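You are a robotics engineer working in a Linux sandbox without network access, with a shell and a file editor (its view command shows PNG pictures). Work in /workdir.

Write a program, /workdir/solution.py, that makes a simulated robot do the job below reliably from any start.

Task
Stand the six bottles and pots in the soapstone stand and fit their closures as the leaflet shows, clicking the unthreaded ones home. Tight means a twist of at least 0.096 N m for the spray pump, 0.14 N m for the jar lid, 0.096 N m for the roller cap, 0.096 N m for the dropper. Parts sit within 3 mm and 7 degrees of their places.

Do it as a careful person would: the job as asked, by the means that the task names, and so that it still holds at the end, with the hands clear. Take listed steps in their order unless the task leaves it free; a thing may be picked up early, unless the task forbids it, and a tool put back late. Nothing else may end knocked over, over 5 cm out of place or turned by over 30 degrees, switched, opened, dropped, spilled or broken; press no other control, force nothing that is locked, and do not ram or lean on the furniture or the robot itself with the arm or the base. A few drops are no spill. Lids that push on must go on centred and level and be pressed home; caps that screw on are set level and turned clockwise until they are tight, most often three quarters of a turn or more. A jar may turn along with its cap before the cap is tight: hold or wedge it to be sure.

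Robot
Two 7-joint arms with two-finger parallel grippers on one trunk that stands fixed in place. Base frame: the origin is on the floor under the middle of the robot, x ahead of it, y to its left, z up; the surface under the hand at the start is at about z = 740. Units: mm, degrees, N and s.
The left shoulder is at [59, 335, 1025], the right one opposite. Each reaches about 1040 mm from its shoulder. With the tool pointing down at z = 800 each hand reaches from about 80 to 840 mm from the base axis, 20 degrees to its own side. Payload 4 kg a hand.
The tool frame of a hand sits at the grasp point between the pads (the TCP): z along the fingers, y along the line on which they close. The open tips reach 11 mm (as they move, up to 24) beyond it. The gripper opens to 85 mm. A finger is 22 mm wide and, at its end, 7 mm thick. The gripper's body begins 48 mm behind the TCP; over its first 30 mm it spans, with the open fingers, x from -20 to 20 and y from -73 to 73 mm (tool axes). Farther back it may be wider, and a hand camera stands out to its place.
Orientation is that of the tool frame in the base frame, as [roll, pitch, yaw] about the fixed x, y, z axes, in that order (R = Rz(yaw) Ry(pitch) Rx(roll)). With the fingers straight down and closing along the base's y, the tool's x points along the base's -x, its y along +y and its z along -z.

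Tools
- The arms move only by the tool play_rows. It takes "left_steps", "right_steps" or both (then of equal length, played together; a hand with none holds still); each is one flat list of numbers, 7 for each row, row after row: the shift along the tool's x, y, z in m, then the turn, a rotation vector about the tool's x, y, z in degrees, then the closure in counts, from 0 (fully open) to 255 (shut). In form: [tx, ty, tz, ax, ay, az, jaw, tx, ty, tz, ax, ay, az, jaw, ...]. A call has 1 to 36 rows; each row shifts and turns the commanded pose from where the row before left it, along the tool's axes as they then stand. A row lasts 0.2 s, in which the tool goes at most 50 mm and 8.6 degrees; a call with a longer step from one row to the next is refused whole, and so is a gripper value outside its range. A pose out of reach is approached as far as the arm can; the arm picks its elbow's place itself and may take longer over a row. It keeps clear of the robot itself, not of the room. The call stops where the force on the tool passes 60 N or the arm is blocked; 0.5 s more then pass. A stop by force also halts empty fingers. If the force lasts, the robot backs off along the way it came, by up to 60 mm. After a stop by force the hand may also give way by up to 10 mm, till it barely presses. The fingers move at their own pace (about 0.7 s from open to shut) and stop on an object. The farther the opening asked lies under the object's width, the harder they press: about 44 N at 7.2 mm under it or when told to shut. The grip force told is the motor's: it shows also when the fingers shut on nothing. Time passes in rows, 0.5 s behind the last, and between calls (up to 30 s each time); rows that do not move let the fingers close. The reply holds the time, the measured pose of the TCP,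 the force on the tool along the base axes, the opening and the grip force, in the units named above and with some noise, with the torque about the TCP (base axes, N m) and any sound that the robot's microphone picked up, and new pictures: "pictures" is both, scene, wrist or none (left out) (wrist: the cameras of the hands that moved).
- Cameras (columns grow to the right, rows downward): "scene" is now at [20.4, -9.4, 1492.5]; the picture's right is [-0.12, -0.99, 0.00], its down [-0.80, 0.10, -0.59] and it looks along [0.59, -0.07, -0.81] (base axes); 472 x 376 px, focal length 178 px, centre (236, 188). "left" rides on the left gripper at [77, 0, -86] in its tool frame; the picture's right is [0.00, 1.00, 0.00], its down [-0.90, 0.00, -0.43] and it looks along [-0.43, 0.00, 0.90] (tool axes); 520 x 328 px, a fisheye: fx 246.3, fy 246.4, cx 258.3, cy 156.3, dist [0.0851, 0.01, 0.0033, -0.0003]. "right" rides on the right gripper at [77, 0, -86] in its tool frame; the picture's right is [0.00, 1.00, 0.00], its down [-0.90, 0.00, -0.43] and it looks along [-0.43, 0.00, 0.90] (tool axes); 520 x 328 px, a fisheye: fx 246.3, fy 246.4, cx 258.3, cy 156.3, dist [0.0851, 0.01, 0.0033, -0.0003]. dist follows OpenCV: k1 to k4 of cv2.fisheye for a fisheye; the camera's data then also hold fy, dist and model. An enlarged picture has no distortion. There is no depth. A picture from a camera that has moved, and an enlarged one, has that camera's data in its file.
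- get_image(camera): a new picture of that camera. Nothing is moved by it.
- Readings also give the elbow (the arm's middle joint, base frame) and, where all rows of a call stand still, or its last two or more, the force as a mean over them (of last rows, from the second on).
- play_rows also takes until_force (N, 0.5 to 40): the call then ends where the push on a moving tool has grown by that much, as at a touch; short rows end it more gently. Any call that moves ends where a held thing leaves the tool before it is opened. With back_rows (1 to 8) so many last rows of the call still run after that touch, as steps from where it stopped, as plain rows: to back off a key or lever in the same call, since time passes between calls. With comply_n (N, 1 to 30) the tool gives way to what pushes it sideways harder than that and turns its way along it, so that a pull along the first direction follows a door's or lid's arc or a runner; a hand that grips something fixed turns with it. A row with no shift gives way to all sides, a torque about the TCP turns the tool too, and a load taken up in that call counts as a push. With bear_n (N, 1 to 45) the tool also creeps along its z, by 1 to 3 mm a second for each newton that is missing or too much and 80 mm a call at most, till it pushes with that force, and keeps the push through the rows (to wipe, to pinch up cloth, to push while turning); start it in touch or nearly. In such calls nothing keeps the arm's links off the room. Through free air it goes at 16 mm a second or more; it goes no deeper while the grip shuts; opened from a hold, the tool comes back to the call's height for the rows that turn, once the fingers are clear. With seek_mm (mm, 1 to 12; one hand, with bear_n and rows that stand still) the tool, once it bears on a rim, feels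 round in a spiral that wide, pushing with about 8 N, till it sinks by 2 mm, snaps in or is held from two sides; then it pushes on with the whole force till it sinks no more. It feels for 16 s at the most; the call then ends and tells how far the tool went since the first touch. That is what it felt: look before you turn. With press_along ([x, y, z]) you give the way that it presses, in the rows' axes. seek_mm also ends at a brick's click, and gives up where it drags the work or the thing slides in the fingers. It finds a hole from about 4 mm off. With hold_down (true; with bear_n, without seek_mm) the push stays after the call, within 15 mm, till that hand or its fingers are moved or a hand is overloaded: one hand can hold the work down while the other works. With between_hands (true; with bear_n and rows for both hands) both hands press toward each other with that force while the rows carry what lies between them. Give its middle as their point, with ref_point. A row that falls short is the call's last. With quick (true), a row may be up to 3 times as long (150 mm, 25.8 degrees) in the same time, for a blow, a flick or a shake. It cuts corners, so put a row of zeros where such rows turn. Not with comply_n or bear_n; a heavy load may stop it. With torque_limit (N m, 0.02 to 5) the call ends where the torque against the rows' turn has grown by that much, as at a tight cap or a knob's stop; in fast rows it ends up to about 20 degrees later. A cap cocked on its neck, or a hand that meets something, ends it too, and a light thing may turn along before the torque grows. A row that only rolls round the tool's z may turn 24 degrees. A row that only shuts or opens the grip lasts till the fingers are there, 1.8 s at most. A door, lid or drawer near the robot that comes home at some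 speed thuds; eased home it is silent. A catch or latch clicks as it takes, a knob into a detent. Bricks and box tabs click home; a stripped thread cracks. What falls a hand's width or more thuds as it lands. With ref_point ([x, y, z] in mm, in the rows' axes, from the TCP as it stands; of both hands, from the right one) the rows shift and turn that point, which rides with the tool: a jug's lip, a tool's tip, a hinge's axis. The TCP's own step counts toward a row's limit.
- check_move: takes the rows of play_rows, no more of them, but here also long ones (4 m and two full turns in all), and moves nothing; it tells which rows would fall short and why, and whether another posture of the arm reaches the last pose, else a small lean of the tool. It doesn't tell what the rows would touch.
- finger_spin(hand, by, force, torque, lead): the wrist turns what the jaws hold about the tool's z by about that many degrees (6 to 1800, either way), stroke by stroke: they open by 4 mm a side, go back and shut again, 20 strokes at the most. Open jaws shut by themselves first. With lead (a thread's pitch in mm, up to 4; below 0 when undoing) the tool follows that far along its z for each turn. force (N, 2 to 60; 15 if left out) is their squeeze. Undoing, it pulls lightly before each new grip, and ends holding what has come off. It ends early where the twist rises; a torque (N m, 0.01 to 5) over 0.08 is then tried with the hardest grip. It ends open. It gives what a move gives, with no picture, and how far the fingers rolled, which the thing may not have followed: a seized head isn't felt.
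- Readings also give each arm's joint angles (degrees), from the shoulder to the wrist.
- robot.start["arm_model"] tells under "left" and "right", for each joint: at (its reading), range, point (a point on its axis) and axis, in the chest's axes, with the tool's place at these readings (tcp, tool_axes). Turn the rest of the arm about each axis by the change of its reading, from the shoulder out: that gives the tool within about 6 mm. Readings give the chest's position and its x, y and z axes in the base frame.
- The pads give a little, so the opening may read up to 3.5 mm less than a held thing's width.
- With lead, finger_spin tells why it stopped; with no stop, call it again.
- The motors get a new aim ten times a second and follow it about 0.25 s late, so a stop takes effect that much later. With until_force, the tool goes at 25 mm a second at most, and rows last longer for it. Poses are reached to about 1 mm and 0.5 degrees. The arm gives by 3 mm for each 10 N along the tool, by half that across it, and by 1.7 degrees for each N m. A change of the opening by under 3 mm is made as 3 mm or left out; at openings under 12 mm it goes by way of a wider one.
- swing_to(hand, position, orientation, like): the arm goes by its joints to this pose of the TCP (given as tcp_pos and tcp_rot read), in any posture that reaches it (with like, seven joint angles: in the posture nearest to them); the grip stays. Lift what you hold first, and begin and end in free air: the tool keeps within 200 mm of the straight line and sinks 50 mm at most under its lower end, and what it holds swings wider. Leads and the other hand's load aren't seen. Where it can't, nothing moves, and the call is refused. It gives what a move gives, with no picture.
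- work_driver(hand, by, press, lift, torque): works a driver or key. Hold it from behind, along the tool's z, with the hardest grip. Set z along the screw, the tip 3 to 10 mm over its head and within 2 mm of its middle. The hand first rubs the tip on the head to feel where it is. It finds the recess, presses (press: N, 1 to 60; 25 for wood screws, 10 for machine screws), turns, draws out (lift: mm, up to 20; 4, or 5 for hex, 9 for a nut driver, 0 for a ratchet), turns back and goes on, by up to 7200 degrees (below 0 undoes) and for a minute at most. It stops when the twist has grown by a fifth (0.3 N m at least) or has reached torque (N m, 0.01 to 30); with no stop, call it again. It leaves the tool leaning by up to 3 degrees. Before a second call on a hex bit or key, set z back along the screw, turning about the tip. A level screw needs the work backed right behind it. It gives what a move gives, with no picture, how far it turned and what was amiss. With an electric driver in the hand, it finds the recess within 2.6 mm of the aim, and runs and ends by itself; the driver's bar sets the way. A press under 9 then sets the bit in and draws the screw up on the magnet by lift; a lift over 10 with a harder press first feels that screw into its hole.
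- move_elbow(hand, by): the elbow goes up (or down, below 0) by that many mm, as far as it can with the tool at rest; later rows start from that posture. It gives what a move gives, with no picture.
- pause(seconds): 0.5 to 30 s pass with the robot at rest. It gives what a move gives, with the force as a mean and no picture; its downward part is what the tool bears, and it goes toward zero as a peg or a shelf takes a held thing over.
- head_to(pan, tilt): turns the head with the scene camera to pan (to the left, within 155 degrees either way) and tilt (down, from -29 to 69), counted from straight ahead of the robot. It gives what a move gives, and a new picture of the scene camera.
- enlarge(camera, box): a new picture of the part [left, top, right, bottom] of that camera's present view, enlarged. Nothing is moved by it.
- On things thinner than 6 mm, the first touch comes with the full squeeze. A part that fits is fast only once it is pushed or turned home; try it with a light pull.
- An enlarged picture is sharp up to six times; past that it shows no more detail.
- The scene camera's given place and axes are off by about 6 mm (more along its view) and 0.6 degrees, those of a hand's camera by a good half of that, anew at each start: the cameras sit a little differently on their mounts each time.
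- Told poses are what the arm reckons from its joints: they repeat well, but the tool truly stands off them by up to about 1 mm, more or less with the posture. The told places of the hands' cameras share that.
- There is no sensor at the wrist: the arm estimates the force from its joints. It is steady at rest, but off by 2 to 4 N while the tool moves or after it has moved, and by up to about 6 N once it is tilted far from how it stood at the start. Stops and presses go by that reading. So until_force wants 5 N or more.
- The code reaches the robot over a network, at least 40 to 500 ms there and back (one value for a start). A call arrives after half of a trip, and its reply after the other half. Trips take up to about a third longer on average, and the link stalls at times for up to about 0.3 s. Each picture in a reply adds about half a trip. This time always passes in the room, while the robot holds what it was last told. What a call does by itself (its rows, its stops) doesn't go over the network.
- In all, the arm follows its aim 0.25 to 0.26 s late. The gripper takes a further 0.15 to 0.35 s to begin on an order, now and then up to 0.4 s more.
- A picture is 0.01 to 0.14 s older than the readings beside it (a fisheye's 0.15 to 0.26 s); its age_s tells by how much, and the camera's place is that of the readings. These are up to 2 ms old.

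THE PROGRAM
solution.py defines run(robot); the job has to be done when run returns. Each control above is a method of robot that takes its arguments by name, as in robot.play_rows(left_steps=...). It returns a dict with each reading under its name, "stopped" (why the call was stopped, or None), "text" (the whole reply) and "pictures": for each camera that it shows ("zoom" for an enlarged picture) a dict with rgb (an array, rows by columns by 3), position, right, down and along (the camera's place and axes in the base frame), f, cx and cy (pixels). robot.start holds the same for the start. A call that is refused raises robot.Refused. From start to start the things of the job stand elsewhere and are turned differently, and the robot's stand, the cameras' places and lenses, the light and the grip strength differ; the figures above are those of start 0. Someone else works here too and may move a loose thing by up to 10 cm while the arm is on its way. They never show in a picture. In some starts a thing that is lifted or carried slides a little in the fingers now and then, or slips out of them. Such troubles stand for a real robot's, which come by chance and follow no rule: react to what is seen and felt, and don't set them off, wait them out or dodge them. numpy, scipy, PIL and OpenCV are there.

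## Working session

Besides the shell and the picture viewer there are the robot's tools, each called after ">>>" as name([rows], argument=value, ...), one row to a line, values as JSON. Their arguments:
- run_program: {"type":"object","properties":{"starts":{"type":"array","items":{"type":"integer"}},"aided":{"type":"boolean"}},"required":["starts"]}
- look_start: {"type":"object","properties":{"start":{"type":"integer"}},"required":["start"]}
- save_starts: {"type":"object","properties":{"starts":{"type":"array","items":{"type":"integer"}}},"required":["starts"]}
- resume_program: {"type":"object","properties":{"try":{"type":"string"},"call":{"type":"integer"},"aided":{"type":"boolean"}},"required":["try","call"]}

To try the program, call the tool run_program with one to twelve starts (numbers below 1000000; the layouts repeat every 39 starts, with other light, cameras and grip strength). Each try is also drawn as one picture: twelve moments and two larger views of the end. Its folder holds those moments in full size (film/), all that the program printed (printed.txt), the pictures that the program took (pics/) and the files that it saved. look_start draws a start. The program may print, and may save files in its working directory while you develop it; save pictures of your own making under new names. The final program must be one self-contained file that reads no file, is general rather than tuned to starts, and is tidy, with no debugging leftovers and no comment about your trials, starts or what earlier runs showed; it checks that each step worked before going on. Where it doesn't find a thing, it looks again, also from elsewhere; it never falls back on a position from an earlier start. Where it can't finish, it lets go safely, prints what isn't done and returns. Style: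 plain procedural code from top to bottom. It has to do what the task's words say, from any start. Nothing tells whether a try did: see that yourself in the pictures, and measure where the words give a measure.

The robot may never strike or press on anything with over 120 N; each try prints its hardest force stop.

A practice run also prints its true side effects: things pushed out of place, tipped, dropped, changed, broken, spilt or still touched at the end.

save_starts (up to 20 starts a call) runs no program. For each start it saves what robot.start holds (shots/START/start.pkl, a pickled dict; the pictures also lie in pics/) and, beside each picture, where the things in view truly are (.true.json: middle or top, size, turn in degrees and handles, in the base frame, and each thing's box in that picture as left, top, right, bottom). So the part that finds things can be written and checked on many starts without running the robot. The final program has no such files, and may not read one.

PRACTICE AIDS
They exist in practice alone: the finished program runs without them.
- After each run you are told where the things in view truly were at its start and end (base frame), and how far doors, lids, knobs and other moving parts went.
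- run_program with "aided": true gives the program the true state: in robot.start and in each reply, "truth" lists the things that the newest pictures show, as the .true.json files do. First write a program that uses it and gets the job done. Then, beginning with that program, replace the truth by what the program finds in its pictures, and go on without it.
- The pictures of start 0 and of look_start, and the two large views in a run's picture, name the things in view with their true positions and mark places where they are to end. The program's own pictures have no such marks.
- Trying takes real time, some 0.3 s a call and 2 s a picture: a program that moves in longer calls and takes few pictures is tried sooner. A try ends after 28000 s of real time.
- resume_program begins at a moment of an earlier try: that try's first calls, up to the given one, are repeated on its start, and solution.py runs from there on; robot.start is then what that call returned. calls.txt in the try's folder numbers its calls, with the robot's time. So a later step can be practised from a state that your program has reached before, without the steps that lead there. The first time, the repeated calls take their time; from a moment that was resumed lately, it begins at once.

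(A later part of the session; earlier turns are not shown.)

```bash
cd /workdir && cat src/b_shapes.py | head -130; sed -n 1,60p src/a_kin.py; cat lib.py ed.py t63.py
```

```text
def bottle(half, shoulder, neck, height):
    """Outline of a square bottle as rings (height, half width, corner radius)."""
    corner = 0.48 * half
    return [(0, half - 2, corner - 1), (2, half, corner), (shoulder - 4.5, half, corner),
            (shoulder - 1.3, half - 1.4, corner), (shoulder, neck, neck), (height, neck, neck)]


def lathed(*profile):
    """Outline of a round thing from (height, radius) pairs."""
    return [(z, r, r) for z, r in profile]


PARTS = {
    "almond oil bottle": dict(rings=bottle(16, 54.5, 8.6, 68), mouth=(68, 6)),
    "roller bottle": dict(rings=bottle(13, 59.5, 8.1, 72), mouth=(72, 6)),
    "rose water bottle": dict(rings=bottle(18, 72.5, 8.6, 86), mouth=(86, 6)),
    "powder shaker": dict(rings=bottle(21, 51, 16.7, 62), mouth=(62, 14.3)),
    "kohl pot": dict(rings=bottle(15, 32, 7.7, 40), mouth=(40, 4.1)),
    "cream jar": dict(rings=bottle(24, 23.7, 21.2, 34), mouth=(34, 18)),
    "spray pump": dict(rings=lathed((0, 1.5), (54, 1.5), (59, 4.3), (62, 4.3), (62, 13), (77.3, 13), (79.5, 11),
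                                    (79.5, 10), (85, 10), (86, 9), (86, 2), (94, 2))),
    "spray nozzle": dict(rings=lathed((0, 7.5), (12.5, 7.5), (14, 6.2)), mouth=(0, 3)),
    "spray cap": dict(rings=lathed((0, 13), (24, 13), (26, 11.3)), mouth=(0, 11)),
    "roller ball insert": dict(rings=lathed((0, 4.3), (1.5, 5.7), (7, 5.7), (7, 8.5), (9.5, 8.5), (9.5, 7.25),
                                            (16.5, 7.25), (18.3, 5.5), (18.3, 4.2), (20, 3), (21, 0.8))),
    "roller cap": dict(rings=lathed((0, 11.8), (28.3, 11.8), (30, 10.3)), mouth=(0, 10)),
    "dropper": dict(rings=lathed((0, 1.5), (10, 3.2), (46, 3.2), (46, 12.4), (62, 12.4), (64, 10.5), (64, 8),
                                 (66, 8), (68, 6.3), (82, 7), (88.5, 5), (90, 3))),
    "inner disc": dict(rings=lathed((0, 17), (3, 18), (3, 20.5), (5, 20.5), (5, 5.8), (13, 5.8), (14, 5))),
    "jar lid": dict(rings=lathed((0, 25), (22, 25), (24, 23.3)), mouth=(0, 22.5)),
    "kohl stick": dict(rings=lathed((0, 1.1), (2, 1.5), (20, 1.5), (24, 3.6), (28, 3.6), (28, 7.2), (41, 7.2),
                                    (44.5, 4), (49.5, 5), (55, 0.3))),
    "sifter": dict(rings=lathed((0, 13), (1.5, 14), (6, 14), (6, 17), (13, 17), (14, 16.2))),
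    "shaker cap": dict(rings=lathed((0, 21), (20, 21), (22, 19.4)), mouth=(0, 18)),
}
SLEEVES = {"long sleeve": (78, 8.8, 4.7), "middle sleeve": (62, 8.6, 4), "short sleeve": (32, 8, 4),
           "ring": (10, 10.2, 6.2)}
PARTS.update({name: dict(rings=lathed((0, radius), (high, radius)), mouth=(high, bore))
              for name, (high, radius, bore) in SLEEVES.items()})

# A colour is a stretch between two tints, taken against the stand's, and a tolerance.
WHITE = (0.01, 0.07, 0.06, -0.02, 0.05)
GOLD = (0.08, -0.62, 0.3, -1.0, 0.1)
WOOD = (0.12, -0.2, 0.22, -0.36, 0.06)
COLOURS = {"almond oil bottle": (0.45, -0.3, 0.6, -0.9, 0.08), "roller bottle": (-0.12, 0.45, -0.45, 0.85, 0.15),
           "rose water bottle": (0.4, 0.18, 0.62, 0.28, 0.08), "powder shaker": (0.17, -0.7, 0.4, -1.8, 0.12),
           "kohl pot": (0, 0.1, 0.04, 0.03, 0.12), "cream jar": (0.02, 0.05, 0.07, -0.15, 0.05), "spray pump": WHITE,
           "spray nozzle": (0.85, 0.36, 1.35, 0.65, 0.13), "spray cap": (0.17, 0.13, 0.25, 0.09, 0.05),
           "roller ball insert": WHITE, "roller cap": (-0.08, 0.1, 0.08, -0.02, 0.06), "dropper": (0, 0.1, 0.04, 0.03, 0.12),
           "inner disc": (-0.22, -0.15, -0.36, -0.27, 0.06), "jar lid": GOLD, "kohl stick": GOLD, "sifter": WHITE,
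           "shaker cap": (0.42, -0.3, 0.75, -0.9, 0.09), "label": (0.03, -0.08, 0.14, -0.22, 0.07),
           "towel": (0.15, 0.2, 0.8, 0.3, 0.085), **dict.fromkeys(SLEEVES, WOOD)}
LABELLED = ("almond oil bottle", "roller bottle", "rose water bottle", "powder shaker", "kohl pot")
DARK = ("kohl pot", "dropper")
POINTED = ("kohl stick", "roller ball insert")
MIRRORING = ("roller cap",)
SLEEVED = {"spray pump": "long sleeve", "dropper": "middle sleeve", "kohl stick": "short sleeve", "roller ball insert": "ring"}
POCKETS = {"almond oil bottle": (82, 38), "roller bottle": (0, 38), "rose water bottle": (-82, 38),
           "powder shaker": (82, -30), "kohl pot": (0, -30), "cream jar": (-82, -30)}
# Stretches along its axis by which each part may be gripped.
GRIPS = {"almond oil bottle": [(2, 50), (56, 68)], "roller bottle": [(2, 55), (61, 72)],
         "rose water bottle": [(2, 68), (74, 86)], "powder shaker": [(2, 46), (53, 62)],
         "kohl pot": [(2, 27), (33, 40)], "cream jar": [(2, 19), (25, 34)], "spray pump": [(62, 77)],
         "spray nozzle": [(0, 12.5)], "spray cap": [(0, 24)], "roller ball insert": [(7, 16.5)],
         "roller cap": [(0, 28)], "dropper": [(46, 62)], "inner disc": [(6.3, 13), (1, 5)], "jar lid": [(0, 22)],
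         "kohl stick": [(28, 41)], "sifter": [(6, 13)], "shaker cap": [(0, 20)]}
# In the leaflet's order: what each closure goes on, its height on that when home, and its twist in N m if threaded.
SEATS = {"spray pump": ("rose water bottle", 11, 0.096), "spray nozzle": ("spray pump", 87, 0),
         "spray cap": ("spray pump", 79, 0), "roller ball insert": ("roller bottle", 65, 0),
         "roller cap": ("roller bottle", 61, 0.096), "dropper": ("almond oil bottle", 9, 0.096),
         "inner disc": ("cream jar", 30, 0), "jar lid": ("cream jar", 25, 0.14), "kohl stick": ("kohl pot", 12, 0),
         "sifter": ("powder shaker", 56, 0), "shaker cap": ("powder shaker", 53, 0)}
STAND = {"half": (125, 70), "high": 23, "depth": 13}
BOARD = {"half": (150, 140), "high": 10, "rim": 4}
TOWEL = {"high": 62, "rounds": [f"towel {number}" for number in range(14)]}
LEAFLET = {"half": 210, "high": 310, "lean": 12}


def prism(pose, half_x, half_y, low, high, corner=0.0):
    """A rounded box along a pose's z, as one row: axes, centre, half sizes, corner radius."""
    centre = placed(pose, [0, 0, (low + high) / 2])
    return np.r_[pose[:3, :3].ravel(), centre, half_x, half_y, (high - low) / 2, corner]


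def prism_distance(points, prisms):
    """Signed distances of points (..., n, 3) from prisms (..., 16)."""
    axes = prisms[..., :9].reshape(prisms.shape[:-1] + (3, 3))
    local = np.abs((points - prisms[..., None, 9:12]) @ axes) - prisms[..., None, 12:15]
    corner = prisms[..., None, 15]
    x, y, z = local[..., 0] + corner, local[..., 1] + corner, local[..., 2]
    side = np.hypot(np.maximum(x, 0), np.maximum(y, 0)) + np.minimum(np.maximum(x, y), 0) - corner
    return np.hypot(np.maximum(side, 0), np.maximum(z, 0)) + np.minimum(np.maximum(side, z), 0)


def blocked(points, directions, prisms, margin=0.0):
    """Which rays from points along directions run into one of the prisms."""
    if len(prisms) == 0:
        return np.zeros(len(points), bool)
    axes, half = prisms[:, :9].reshape(-1, 3, 3), prisms[:, None, 12:15] + margin
    start, way = (points - prisms[:, None, 9:12]) @ axes, directions @ axes + 1e-9
    ends = (-half - start) / way, (half - start) / way
    near, far = np.minimum(*ends).max(axis=2), np.maximum(*ends).min(axis=2)
    radius = (np.linalg.norm(prisms[:, 12:14] - prisms[:, 15:], axis=1) + prisms[:, 15] + margin)[:, None]
    start, way = start[..., :2], way[..., :2]
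    speed = (way * way).sum(axis=2) + 1e-12
    middle = -(start * way).sum(axis=2) / speed
    spread = middle ** 2 - ((start * start).sum(axis=2) - radius ** 2) / speed
    chord = np.sqrt(np.maximum(spread, 0))
    near, far = np.maximum(np.maximum(near, middle - chord), 0), np.minimum(np.minimum(far, middle + chord), 1)
    return ((spread > 0) & (far > near)).any(axis=0)


def part_prisms(name, pose):
    if name == "stand":
        return [prism(pose, *STAND["half"], -STAND["high"], 0)]
    stack = []
    rings = PARTS[name]["rings"]
    for below, above in zip(rings[:-1], rings[1:]):
        _, half, corner = max(below, above, key=lambda ring: ring[1])
        if above[0] - below[0] < 0.1:
            continue
        if stack and abs(stack[-1][2] - half) < 1.7:
            stack[-1][1:] = [above[0], *max(stack[-1][2:], [half, corner])]
        else:
            stack.append([below[0], above[0], half, corner])
    return [prism(pose, half, half, low, high, corner) for low, high, half, corner in stack]


import itertools

import cv2
import numpy as np
from scipy import ndimage, optimize
from scipy.spatial.transform import Rotation

HANDS = ("left", "right")
UP = np.array([0.0, 0.0, 1.0])
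TABLE = 740.0
SHELF = 1530.0   # the arms stay under the height of the wall shelf
BACK = 45.0    # how far from a grip the hand comes and goes along its fingers
REST = {"left": [250, 325, 1120], "right": [280, -540, 1080]}
LINK = {}      # the robot, and whether it has lately heard a click
NOW = {}       # its newest readings
ARMS = {}      # joint axes of each arm
CAMERAS = {}   # lens, mount and measured correction of each hand's camera
ROOM = {}      # table, walls, boards and what else stays where it is
POSES = {}     # where each loose thing was last seen
LAST = {}      # near where each lost thing was last known
SNAGS = []     # tool poses at which a grip went wrong
HELD = {}      # hand: (part, its pose in the tool frame)
TAKEN = {}     # hand: where that part was picked up
DONE = []      # parts that are in their places
PUSHED = []    # parts that have had a second push, once for each
RECENT = []    # the views whose colours are kept at hand
JAWS = {}      # hand: opening asked for


class Setback(Exception):
    """A step did not go as planned."""


def unit(v):
    v = np.asarray(v, float)
    return v / np.maximum(np.linalg.norm(v, axis=-1, keepdims=True), 1e-12)


def turn(vector):
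    """Rotation matrix of a rotation vector in degrees."""
    return Rotation.from_rotvec(np.asarray(vector, float), degrees=True).as_matrix()


def frame(rotation, position):
    pose = np.eye(4)
    pose[:3, :3] = rotation
    pose[:3, 3] = position
    return pose


def shifted(pose, shift):
    return frame(pose[:3, :3], pose[:3, 3] + shift)


def placed(pose, points):
    return np.asarray(points, float) @ pose[:3, :3].T + pose[:3, 3]


def inverse(pose):
    return frame(pose[:3, :3].T, -pose[:3, :3].T @ pose[:3, 3])
import glob,pickle,time,sys,json
for _f in sorted(glob.glob('/workdir/src/[a-x]_*.py')): exec(compile(open(_f).read(),_f,'exec'))
from dev import load,truth,tile,ortho
from PIL import Image
np.set_printoptions(precision=2,suppress=True,linewidth=170)
for _s in PARTS.values(): prepare_shape(_s)
def start_of(s):
    st=pickle.load(open(f'/workdir/shots/{s%39}/start.pkl','rb'));NOW.update(st);learn_arms(st);learn_cameras(st)
    ROOM.clear();ROOM.update(top=740.,fixtures={},boards={});POSES.clear();HELD.clear()
    return st
def load_run(d,images=True):
    d='/workdir/runs/'+d
    L=pickle.load(open(d+'/log.pkl','rb'))
    for k,g in (('ROOM',ROOM),('POSES',POSES),('CAMERAS',CAMERAS),('ARMS',ARMS),('NOW',NOW)): g.clear();g.update(L[k])
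    F=sorted([f for f in glob.glob(d+'/pics/*.png') if '/000_' not in f],key=lambda f:int(f.split('/')[-1].split('_')[0]))
    if len(F)!=len(L['views']): print('COUNT',len(F),len(L['views']))
    for v,f in zip(L['views'],F):
        v['file']=f
        if images: v['rgb']=np.array(Image.open(v['file']).convert('RGB'))
    return L
def pix(v):
    if 'rgb' not in v: v['rgb']=np.array(Image.open(v['file']).convert('RGB'))
    return v
def draw(v,name,pose,col=(255,0,0),im=None,k=1,reach=1.2,show_found=False):
    im=cv2.resize(v['rgb'],None,fx=k,fy=k,interpolation=cv2.INTER_CUBIC) if im is None else im
    m=match_edges(name,pose,v,reach)
    for p,n,o,s in zip(m['pixels'],m['normals'],m['offsets'],m['strength']):
        if show_found and s>6: cv2.circle(im,tuple(((p+o*n)*k-.5).round().astype(int).tolist()),0,(0,255,0),-1)
        cv2.circle(im,tuple((p*k-.5).round().astype(int).tolist()),0 if k<2 else 1,col,-1)
    return im
def survey_of(d):
    L=load_run(d);V=[v for v in L['views'] if v['tag']=='survey']
    for h in HANDS:
        W=[v for v in L['views'] if v['hand']==h and v['tag'] in('cal','survey')]
        for v in W: v['pose']=v['told']@CAMERAS[h]['fix']
        calibrate(h,W)
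    for k,b in ROOM['boards'].items():
        b=fit('board',b,V,(20,12,6,3,1.5),(30,30,2,.2,.2,3));ROOM['boards'][k]=b;ROOM['fixtures'][k]=prism(b,*BOARD['half'],-10,0)
    return L,V
def crop(v,name,pose,size=150,col=(255,0,0),r=None,**kw):
    c=placed(pose,UP*PARTS[name]['height']/2);r=r or np.hypot(PARTS[name]['height']/2,PARTS[name]['radius']*1.3)*1.15+2
    p=project(v,c);h=r*v['f']/np.linalg.norm(c-v['pose'][:3,3]);k=size/(2*h)
    M=np.array([[k,0,-(p[0]-h)*k+.5*k-.5],[0,k,-(p[1]-h)*k+.5*k-.5]]);im=cv2.warpAffine(v['rgb'],M,(size,size),flags=cv2.INTER_CUBIC)
    im=(255*(im/255.)**.8).astype('u1')
    if col is not None:
      m=match_edges(name,pose,v,1.2)
      for q in m['pixels']:
        x,y=((q-p+h)*k-.5).round().astype(int)
        if 0<=x<size and 0<=y<size: im[y,x]=col
    return im
def err(name,pose,T):
    if name not in T: return None
    t=T[name];c=placed(pose,UP*PARTS[name]['height']/2)
    return np.r_[c-t['centre'],angle_between(pose[:3,2],UP)-t['tilt']]

def note(*a): pass
def state(d,label,k=0):
    L=load_run(d,False);C=[c for c in pickle.load(open(f'/workdir/runs/{d}/checks.pkl','rb')) if c[1]==label or c[0]==label][k]
    for key,v in C[2].items():
        g=globals()[key];g.clear();g.extend(v) if key=='DONE' else g.update(v)
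    return L
def plot(c,r=110,size=330):
    im=np.full((size,size,3),255,'u1');k=size/2/r
    P=lambda p:(np.array([c[1]-p[...,1],c[0]-p[...,0]]).T*k+size/2).round().astype(np.int32)
    for n,rows in [(n,[row]) for n,row in ROOM['fixtures'].items() if n in(0,1,'leaflet')]+[(n,part_prisms(n,p)) for n,p in POSES.items()]:
        for row in rows:
            ring=ring_points([(0,row[12],row[15])])[0][0]*[1,row[13]/row[12],0]
            pts=np.r_[ring+UP*row[14],ring-UP*row[14]]@row[:9].reshape(3,3).T+row[9:12]
            cv2.polylines(im,[cv2.convexHull(P(pts))],True,(200,0,0) if n in GRIPS else (0,0,200) if n in SLEEVES else (0,150,0),1)
    return im
def found(s):
    D=pickle.load(open(f'/workdir/found/{s}.pkl','rb'))
    for k in('POSES','ROOM','ARMS','CAMERAS','NOW'): g=globals()[k];g.clear();g.update(D[k])
    DONE.clear();HELD.clear();SNAGS.clear();return D
def survey_views(s):
    import os
    d=[x for x in sorted(glob.glob(f'/workdir/runs/01[0567]_start{s}')) if os.path.exists(x+'/log.pkl')][-1].split('/')[-1]
    V=load_run(d)['views'];found(s);W=[]
    for h in HANDS:
        A=[v for v in V[:66] if v['hand']==h and v['tag'] in('cal','survey')][7:]
        for v in A: v['pose']=v['told']@CAMERAS[h]['fix']
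        W+=A
    return W
class Lazy(dict):
    def __missing__(s,k):
        if k=='rgb': s['rgb']=np.array(Image.open(s['file']).convert('RGB'));return s['rgb']
        raise KeyError(k)
def lazy_run(d):
    L=load_run(d,False);L['views']=[Lazy(v) for v in L['views']];return L
def shows(v,p,b=30):
    q=project(v,np.asarray(p,float));return bool(((q>b)&(q<2*v['centre']-b)).all())
def sub(f,a,b):
    f='/workdir/src/'+f if not f.startswith('/') else f
    s=open(f).read();assert s.count(a)==1,(f,a[:60],s.count(a));open(f,'w').write(s.replace(a,b))
def func(f,name,new):
    import re
    f='/workdir/src/'+f;s=open(f).read()
    m=re.search(r'^def '+name+r'\(.*?(?=^\n\n\S|\Z)',s,re.S|re.M);assert m,(f,name)
    open(f,'w').write(s[:m.start()]+new.strip('\n')+'\n'+s[m.end():])
exec(open('fake.py').read())
def at(d,label,k=0):
    state(d,label,k);SNAGS.clear();JAWS.update(left=85,right=85)
    for h in HANDS:
        g=frame(hand_down(0,-10),REST[h]);put(h,g,postures(h,g[None],0)[0][0,0]);NOW[h+'_gripper_width']=85;note_berth(h)
def ease(name,pose,goals,most_lean=95,rise=48):
    POSES[name]=pose
    grips, sizes, grip_cost = grip_table(name);starts=spun(pose,24)
    picks=(starts[:,None]@grips).reshape(-1,4,4);puts=(goals[:,None]@grips).reshape(-1,4,4)
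    a=room_costs(picks,np.tile(sizes,24),[name],65,13);b=room_costs(puts,np.tile(sizes,len(goals)),[name],most_lean,8)
    tilt=np.degrees(np.arctan2(-grips[:,0,2],-grips[:,2,2])).round()
    f=lambda c:sorted(set(tilt[np.isfinite(c).reshape(-1,len(grips)).any(0)].astype(int).tolist()))
    print('room pick',f(a),'put',f(b))
    for h in HANDS: print(h,'pick',f(reach_costs(h,picks,a)[0]),'put',f(reach_costs(h,puts,b,rise)[0]))
if sys.argv[0]=='t63.py':
    at('021_start4','begin kohl stick',1);n='kohl stick'
    ease(n,POSES[n],spun(home(n),24))
    at('021_start4','begin kohl stick',0)
    ease(n,POSES[n],spun(home(n),24))
    t=time.time();p=plan_detour(n);print(time.time()-t,describe(p),p['rest'][:3,2:].T)
    ease(n,p['rest'],spun(home(n),24));print(describe(plan_fitting(n)))
```

```bash
cd /workdir && sed -n 130,244p src/b_shapes.py; cat src/f_edges.py
```

```text
def ring_points(rings):
    """Points round each ring, the outward directions there and the length that each point stands for."""
    rings = np.array(rings, float)
    flat, corner = (rings[:, 1] - rings[:, 2])[:, None, None], rings[:, 2, None, None]
    square = flat.max() > 0
    bends = np.radians(np.linspace(0, 90, 6) if square else np.arange(0, 90, 7.5))
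    outward, offsets = np.c_[np.cos(bends), np.sin(bends)], np.ones((len(bends), 2))
    if square:
        outward = np.r_[outward, np.tile([0, 1], (6, 1))]
        offsets = np.r_[offsets, np.c_[np.linspace(1, -1, 8)[1:-1], np.ones(6)]]
    quarters = [turn([0, 0, 90 * k])[:2, :2].T for k in range(4)]
    outward, offsets = (np.concatenate([rows @ quarter for quarter in quarters]) for rows in (outward, offsets))
    level = np.broadcast_to(rings[:, 0, None, None], (len(rings), len(outward), 1))
    points = np.concatenate([flat * offsets + corner * outward, level], axis=2)
    lengths = np.linalg.norm(np.roll(points, 1, axis=1) - np.roll(points, -1, axis=1), axis=2) / 2
    return points, np.c_[outward, np.zeros(len(outward))], lengths


def prepare_shape(shape):
    """Add to a shape the surface points and normals that drawing and fitting it need."""
    rings = np.array(shape["rings"], float)
    points, outward, lengths = ring_points(rings)
    rise = np.diff(points, axis=0)
    sides = unit(outward * rise[..., 2:] - UP * (rise * outward).sum(axis=2, keepdims=True))
    cap = np.broadcast_to(UP, (1,) + outward.shape)
    shape.update(rings=rings, points=points, outward=outward, lengths=lengths, height=rings[-1, 0],
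                 normals=np.concatenate([-cap, sides, cap]), radius=rings[:, 1].max(),
                 square=bool((rings[:, 1] > rings[:, 2]).any()))
    fine = np.arange(0.25, shape["height"], 0.5)
    shape["middle"] = UP * np.average(fine, weights=np.interp(fine, rings[:, 0], rings[:, 1]) ** 2)
    below, above = shape["normals"][:-1], shape["normals"][1:]
    shape["folds"] = np.degrees(np.arctan2(above[..., 2], (above * outward).sum(axis=2))
                                - np.arctan2(below[..., 2], (below * outward).sum(axis=2)))
    hull = cv2.convexHull(np.r_[rings[:, [1, 0]], rings[:, [1, 0]] * [-1, 1]].astype(np.float32))[:, 0]
    shape["rests"] = [float(np.degrees(np.arctan2(run[1], run[0]))) for at, run in zip(hull, np.roll(hull, -1, axis=0) - hull)
                      if run[1] >= 0 and run @ run > 30 and 0.15 < (shape["middle"][1:] - at) @ run / (run @ run) < 0.9]
    shape["extent"] = np.linalg.norm(points - shape["middle"], axis=2).max()
    levels = np.linspace(0.03, 0.97, 14) * shape["height"]
    slices = np.stack([levels] + [np.interp(levels, rings[:, 0], rings[:, k]) for k in (1, 2)], axis=1)
    shape["skin"] = np.concatenate([points[:, ::4], ring_points(slices)[0][:, ::4]]).reshape(-1, 3)
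    shape["core"] = np.array([prism(np.eye(4), half - 0.3, half - 0.3, a[0] + 0.2, b[0] - 0.2, corner - 0.3)
                              for a, b in zip(rings[:-1], rings[1:]) if b[0] - a[0] > 0.5
                              for half, corner in [min(a[1:], b[1:], key=lambda ring: ring[0])]])


def tip_reach(opening):
    """How far the fingertips stand out beyond the TCP at an opening."""
    return np.sqrt(57.5 ** 2 - (opening / 2 - 5.7) ** 2) - 33


def box_points(pose, half_x, half_y, low, high):
    steps = np.linspace(-1, 1, 6)
    grid = np.stack(np.meshgrid(steps, steps, steps), axis=-1).reshape(-1, 3)
    shell = grid[np.abs(grid).max(axis=1) == 1]
    return placed(pose, shell * [half_x, half_y, (high - low) / 2] + [0, 0, (low + high) / 2])


def link_box(start, end, half_x, half_y):
    """A finger link between two points (y, z) of the tool frame."""
    run = np.subtract(end, start)
    rotation = turn([np.degrees(np.arctan2(-run[0], run[1])), 0, 0])
    return frame(rotation, [0, *start]), half_x, half_y, -half_y, np.linalg.norm(run) + half_y


def gripper_boxes(opening):
    """The hand in its tool frame as boxes; the first four are the fingers' ends."""
    tip, gap = tip_reach(opening), opening / 2
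    swing = np.radians(43) * (1 - opening / 85.3)
    knuckle = np.array([30.6 + 31.8 * np.cos(swing - 0.13), -83.5 + 31.8 * np.sin(swing - 0.13)])
    boxes = []
    for half_x, near, far, low, high in ((11, 0, 7.3, -38, 0), (7, 7, 14, -38, -4), (12, 1, 20, -52, -37)):
        boxes += [(frame(np.eye(3), [0, side * (gap + (near + far) / 2), tip]), half_x, (far - near) / 2, low, high)
                  for side in (1, -1)]
    for side in (np.array([1, 1]), np.array([-1, 1])):
        boxes.append(link_box(knuckle * side, [gap + 25.5, tip - 51] * side, 15, 7))
        boxes.append(link_box([13.2, -77.5] * side, [gap + 7.5, tip - 44.5] * side, 19.5, 6.5))
        boxes.append((frame(np.eye(3), [0, 22 * side[0], 0]), 16, 22, -98, -47))
    for yaw in (0, 45, 90, 135):
        boxes.append((frame(turn([0, 0, yaw]), [0, 0, 0]), 37, 15, -150, -97))
    boxes.append((frame(np.eye(3), [-44, 0, 0]), 12, 17, -122, -78))
    boxes.append((frame(turn([0, -25.4, 0]), [81, 0, -99]), 14, 14, -14, 14))
    boxes.append((frame(np.eye(3), [52, 0, 0]), 18, 6, -128, -100))
    boxes += [(frame(np.eye(3), [57, y, 0]), 23, 24, -164, -136) for y in (-23, 23)]
    return boxes


def nearest(poses, clusters, prisms, far=30.0):
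    """Least distance, up to far, between prisms and each cluster of points carried by each pose."""
    gaps = np.full((len(poses), len(clusters)), far)
    centres = clusters.mean(axis=1)
    radii = np.linalg.norm(clusters - centres[:, None], axis=2).max(axis=1)
    reach = (np.linalg.norm(centres, axis=1) + radii).max()
    prisms = prisms[prism_distance(poses[:, :3, 3], prisms).min(axis=1) < reach + far]
    if len(prisms):
        middles = (centres @ poses[:, :3, :3].transpose(0, 2, 1) + poses[:, None, :3, 3]).reshape(-1, 3)
        rough = prism_distance(middles, prisms).reshape(len(prisms), len(poses), -1) - radii
        which, pose, cluster = np.nonzero(rough < far)
        for at in range(0, len(which), 2000):
            w, p, c = which[at:at + 2000], pose[at:at + 2000], cluster[at:at + 2000]
            points = clusters[c] @ poses[p, :3, :3].transpose(0, 2, 1) + poses[p, None, :3, 3]
            np.minimum.at(gaps, (p, c), prism_distance(points, prisms[w]).min(axis=1))
    return gaps


def hand_points(opening):
    return np.array([box_points(*box) for box in gripper_boxes(opening)])


def arm_balls(hand, joints):
    """Centres of a chain of balls that fills the arm from the shoulder to the gripper."""
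    points = forward(hand, np.asarray(joints, float))[0]
    corners = points[:, [1, 3, 5, 6]]
    return np.concatenate([corners[:, i, None] + np.linspace(0, 1, count)[:, None] *
                           (corners[:, i + 1] - corners[:, i])[:, None] for i, count in enumerate((9, 9, 6))], axis=1)


def square_edges(middle, half_x, half_y, count, sign):
    spread = np.linspace(-0.85, 0.85, count)[:, None]
    sides = np.array([[1, 0, 0], [0, 1, 0], [-1, 0, 0], [0, -1, 0]])
    points = [(side + spread * np.cross(UP, side)) * [half_x, half_y, 0] + [*middle, 0] for side in sides]
    return np.concatenate(points), np.repeat(sides * sign, count, axis=0)


def flat_outline(name):
    """The top edges of the stand with its empty pockets or of a board, or the leaflet's lower edges."""
    if name == "leaflet":
        side = np.linspace(4, 60, 20)[:, None] * (turn([0, LEAFLET["lean"], 0]) @ UP)
        foot = np.linspace(-0.95, 0.95, 80)[:, None] * [0, LEAFLET["half"], 0]
        points = np.r_[foot, side + [0, LEAFLET["half"], 0], side - [0, LEAFLET["half"], 0]]
        outward = np.repeat([[-1, 0, 0], [0, 1, 0], [0, -1, 0]], [80, 20, 20], axis=0)
        return {"points": points, "outward": outward, "tangents": np.repeat(unit([foot[0], side[0]]), [80, 40], axis=0),
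                "weights": np.full(len(points), 3.0), "outer": np.ones(len(points), bool)}
    if name == "board":
        squares = [square_edges((0, 0), *np.subtract(BOARD["half"], BOARD["rim"]), 30, 1)]
    else:
        squares = [square_edges((0, 0), *STAND["half"], 20, 1)]
        squares += [square_edges(place, *[PARTS[part]["radius"] + 0.5] * 2, 8, -1)
                    for part, place in POCKETS.items() if part not in DONE]
    points, outward = (np.concatenate(column) for column in zip(*squares))
    return {"points": points, "outward": outward, "tangents": np.cross(UP, outward),
            "weights": np.full(len(points), 3.0), "outer": np.ones(len(points), bool)}


def outline(name, eye):
    """The edges of a thing that show from a place in its own frame."""
    if name not in PARTS:
        return flat_outline(name)
    shape = PARTS[name]
    points, normals, folds = shape["points"], shape["normals"], shape["folds"]
    sight = unit(eye - points)
    below, above = (normals[:-1] * sight).sum(axis=2), (normals[1:] * sight).sum(axis=2)
    rim = ((below > 0) != (above > 0)) & (folds > 0)
    flat = np.maximum(np.abs(normals[:-1, :, 2]), np.abs(normals[1:, :, 2])) > 0.99
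    crease = (below > 0) & (above > 0) & (np.abs(folds) > np.where(flat, 30, 60))
    around = np.broadcast_to(np.cross(UP, shape["outward"]), points.shape)
    keep = rim | crease
    groups = [(points[keep], (normals[:-1] + normals[1:])[keep], around[keep],
               (shape["lengths"] * np.where(rim, 1, 0.4))[keep], rim[keep])]
    band, column = np.nonzero((above[:-1] > 0) != (np.roll(above[:-1], -1, axis=1) > 0))
    beside = (column + 1) % points.shape[1]
    share = (above[band, column] / (above[band, column] - above[band, beside]))[:, None]
    low, high, out = (rows[at, column] + share * (rows[at, beside] - rows[at, column])
                      for rows, at in ((points, band), (points, band + 1), (normals, band + 1)))
    length = np.linalg.norm(high - low, axis=1)
    counts = np.ceil(length / 2).astype(int)
    line = np.repeat(np.arange(len(band)), counts)
    along = (np.arange(len(line)) - (np.cumsum(counts) - counts)[line] + 0.5) / counts[line]
    groups.append((low[line] + along[:, None] * (high - low)[line], out[line], unit(high - low)[line],
                   length[line] / counts[line], np.ones(len(line), bool)))
    level, radius = shape.get("mouth", (0, 0))
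    if radius and (eye[2] - level) * (1 if level else -1) > 0.25 * np.linalg.norm(eye):
        circle = np.exp(1j * np.linspace(0, 2 * np.pi, 32, endpoint=False))
        out = np.c_[circle.real, circle.imag, np.zeros(32)]
        groups.append((out * radius + UP * level, -out, np.cross(UP, out), np.full(32, radius / 8), np.zeros(32, bool)))
    points, outward, tangents, weights, outer = (np.concatenate(column) for column in zip(*groups))
    sight = eye - points
    across = np.cross(tangents, unit(sight))
    weights = weights * np.linalg.norm(across, axis=1)
    across = unit(across) * np.sign((across * outward).sum(axis=1) + 1e-9)[:, None]
    backed = outer & blocked(points + 0.6 * across, -sight, shape["core"])
    keep = ~blocked(points, sight, shape["core"])
    return {"points": points[keep], "outward": across[keep], "tangents": tangents[keep],
            "weights": (weights * np.where(backed, 0.4, 1))[keep], "outer": (outer & ~backed)[keep]}


def screens(view, name):
    """What may hide a thing in a view: the fingers and the other things."""
    rows = [row for thing, pose in POSES.items() if thing not in (name, "stand") for row in part_prisms(thing, pose)]
    if view["hand"]:
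        rows += [prism(view["tool"] @ box[0], box[1] + 1, box[2] + 1, box[3] - 1, box[4] + 1)
                 for box in gripper_boxes(view["opening"])[:12]]
        if view.get("held") and view["held"][0] != name:
            rows += part_prisms(view["held"][0], view["tool"] @ view["held"][1])
    return np.array(rows).reshape(-1, 16)


def edge_search(view, pixels, normals, reach, polarity):
    """How far along each normal the most likely edge lies, and how strong it is."""
    steps = np.arange(-np.ceil(reach) - 1.5, np.ceil(reach) + 1.6, 0.5)
    sideways = np.array([-2, 0, 2])[:, None, None, None] * (normals[:, None, ::-1] * [1, -1])
    profile = sample(colours(view), pixels[:, None] + steps[:, None] * normals[:, None] + sideways).mean(axis=0) / 16
    slope = profile[:, :-4] - profile[:, 4:]
    strength = np.linalg.norm(slope, axis=2) if polarity is None else np.maximum(slope @ polarity, 0)
    before, middle, after = strength[:, :-2], strength[:, 1:-1], strength[:, 2:]
    places = steps[3:-3]
    merit = ((middle >= before) & (middle > after)) * middle / (middle + 25) * np.exp(-(places / reach) ** 2)
    at = np.arange(len(pixels)), merit.argmax(axis=1)
    bend = np.minimum(before[at] - 2 * middle[at] + after[at], -1e-6)
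    return places[at[1]] + np.clip(0.25 * (before[at] - after[at]) / bend, -0.5, 0.5), middle[at] * (merit[at] > 0)


def match_edges(name, pose, view, reach):
    """Pair the visible edges of a thing with edges in a view, searching reach mm to either side."""
    eye = view["pose"][:3, 3]
    edges = outline(name, placed(inverse(pose), eye))
    points = placed(pose, edges["points"])
    pixels = project(view, points)
    scale = view["f"] / max(np.linalg.norm(points.mean(axis=0) - eye), 1)
    keep = inside(view, pixels, 3)
    if name in PARTS:
        keep &= prism_distance(points, np.array(part_prisms("stand", POSES["stand"])))[0] > -1
    keep[keep] = ~blocked(points[keep], eye - points[keep], screens(view, name))
    seen = edges["weights"][keep].sum() / edges["weights"].sum()
    edges = {key: column[keep] for key, column in edges.items()}
    points, pixels = points[keep], pixels[keep]
    normals = unit(project(view, points + edges["tangents"] @ pose[:3, :3].T) - pixels)[:, ::-1] * [1, -1]
    outward = project(view, points + edges["outward"] @ pose[:3, :3].T) - pixels
    normals *= np.sign((normals * outward).sum(axis=1) + 1e-9)[:, None]
    polarity = {"stand": np.array([1, 0, -0.7]), "board": np.array([0, 0, -1.5]),
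                "leaflet": np.array([0.3, -0.7, -1])}.get(name)
    offsets, strength = edge_search(view, pixels, normals, max(reach * scale, 2), polarity)
    return dict(edges, world=points, pixels=pixels, normals=normals, offsets=offsets, strength=strength,
                scale=scale, seen=seen)


def fit(name, pose, views, reaches, loose, axes=np.eye(3)):
    """Refine a pose on the edges in some views; loose is how far (mm, degrees) it may be off along and about axes."""
    prior = pose
    middle = PARTS[name]["middle"] if name in PARTS else np.zeros(3)
    stiffness = np.kron(np.eye(2), axes) / np.square(loose) @ np.kron(np.eye(2), axes).T
    for reach in reaches:
        centre = placed(pose, middle)
        rows, errors, weights, noise = [np.zeros((0, 6))], [[]], [[]], [[]]
        for view in views:
            match = match_edges(name, pose, view, reach)
            local = placed(inverse(view["pose"]), match["world"])
            lean = (match["normals"] * local[:, :2]).sum(axis=1) / local[:, 2]
            push = np.c_[match["normals"], -lean] @ view["pose"][:3, :3].T
            rows.append(np.c_[push, np.radians(np.cross(match["world"] - centre, push))])
            errors.append(match["offsets"] * local[:, 2] / view["f"])
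            blur = np.hypot(0.2, 0.5 / match["scale"])
            weights.append(match["weights"] * np.clip((match["strength"] - 3) / 12, 0, 1) / blur ** 2 / 12)
            noise.append(np.full(len(local), blur))
        rows, errors, weights, noise = (np.concatenate(column) for column in (rows, errors, weights, noise))
        strayed = np.r_[centre - placed(prior, middle), pose[:3, :3] @ turn_between(prior, pose)]
        step = np.zeros(6)
        for share in (0.6, 0.4, 0.25, 0.15):
            trust = weights / (1 + ((errors - rows @ step) / np.maximum(noise, share * reach)) ** 2) ** 2
            step = np.linalg.solve(rows.T * trust @ rows + stiffness, rows.T * trust @ errors - stiffness @ strayed)
        rotation = turn(step[3:]) @ pose[:3, :3]
        pose = frame(rotation, centre + step[:3] - rotation @ middle)
    return pose


def support(name, pose, views):
    """The share of a thing's visible edges that the views bear out, and how much of it they show."""
    found = total = seen = 0.0
    for view in views:
        match = match_edges(name, pose, view, 1.2)
        near = np.exp(-(match["offsets"] / np.hypot(0.9, 0.6 * match["scale"])) ** 2)
        found += (match["weights"] * near * np.clip((match["strength"] - 4) / 8, 0, 1)).sum()
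        total += match["weights"].sum()
        seen += match["seen"]
    return found / max(total, 1), seen
```

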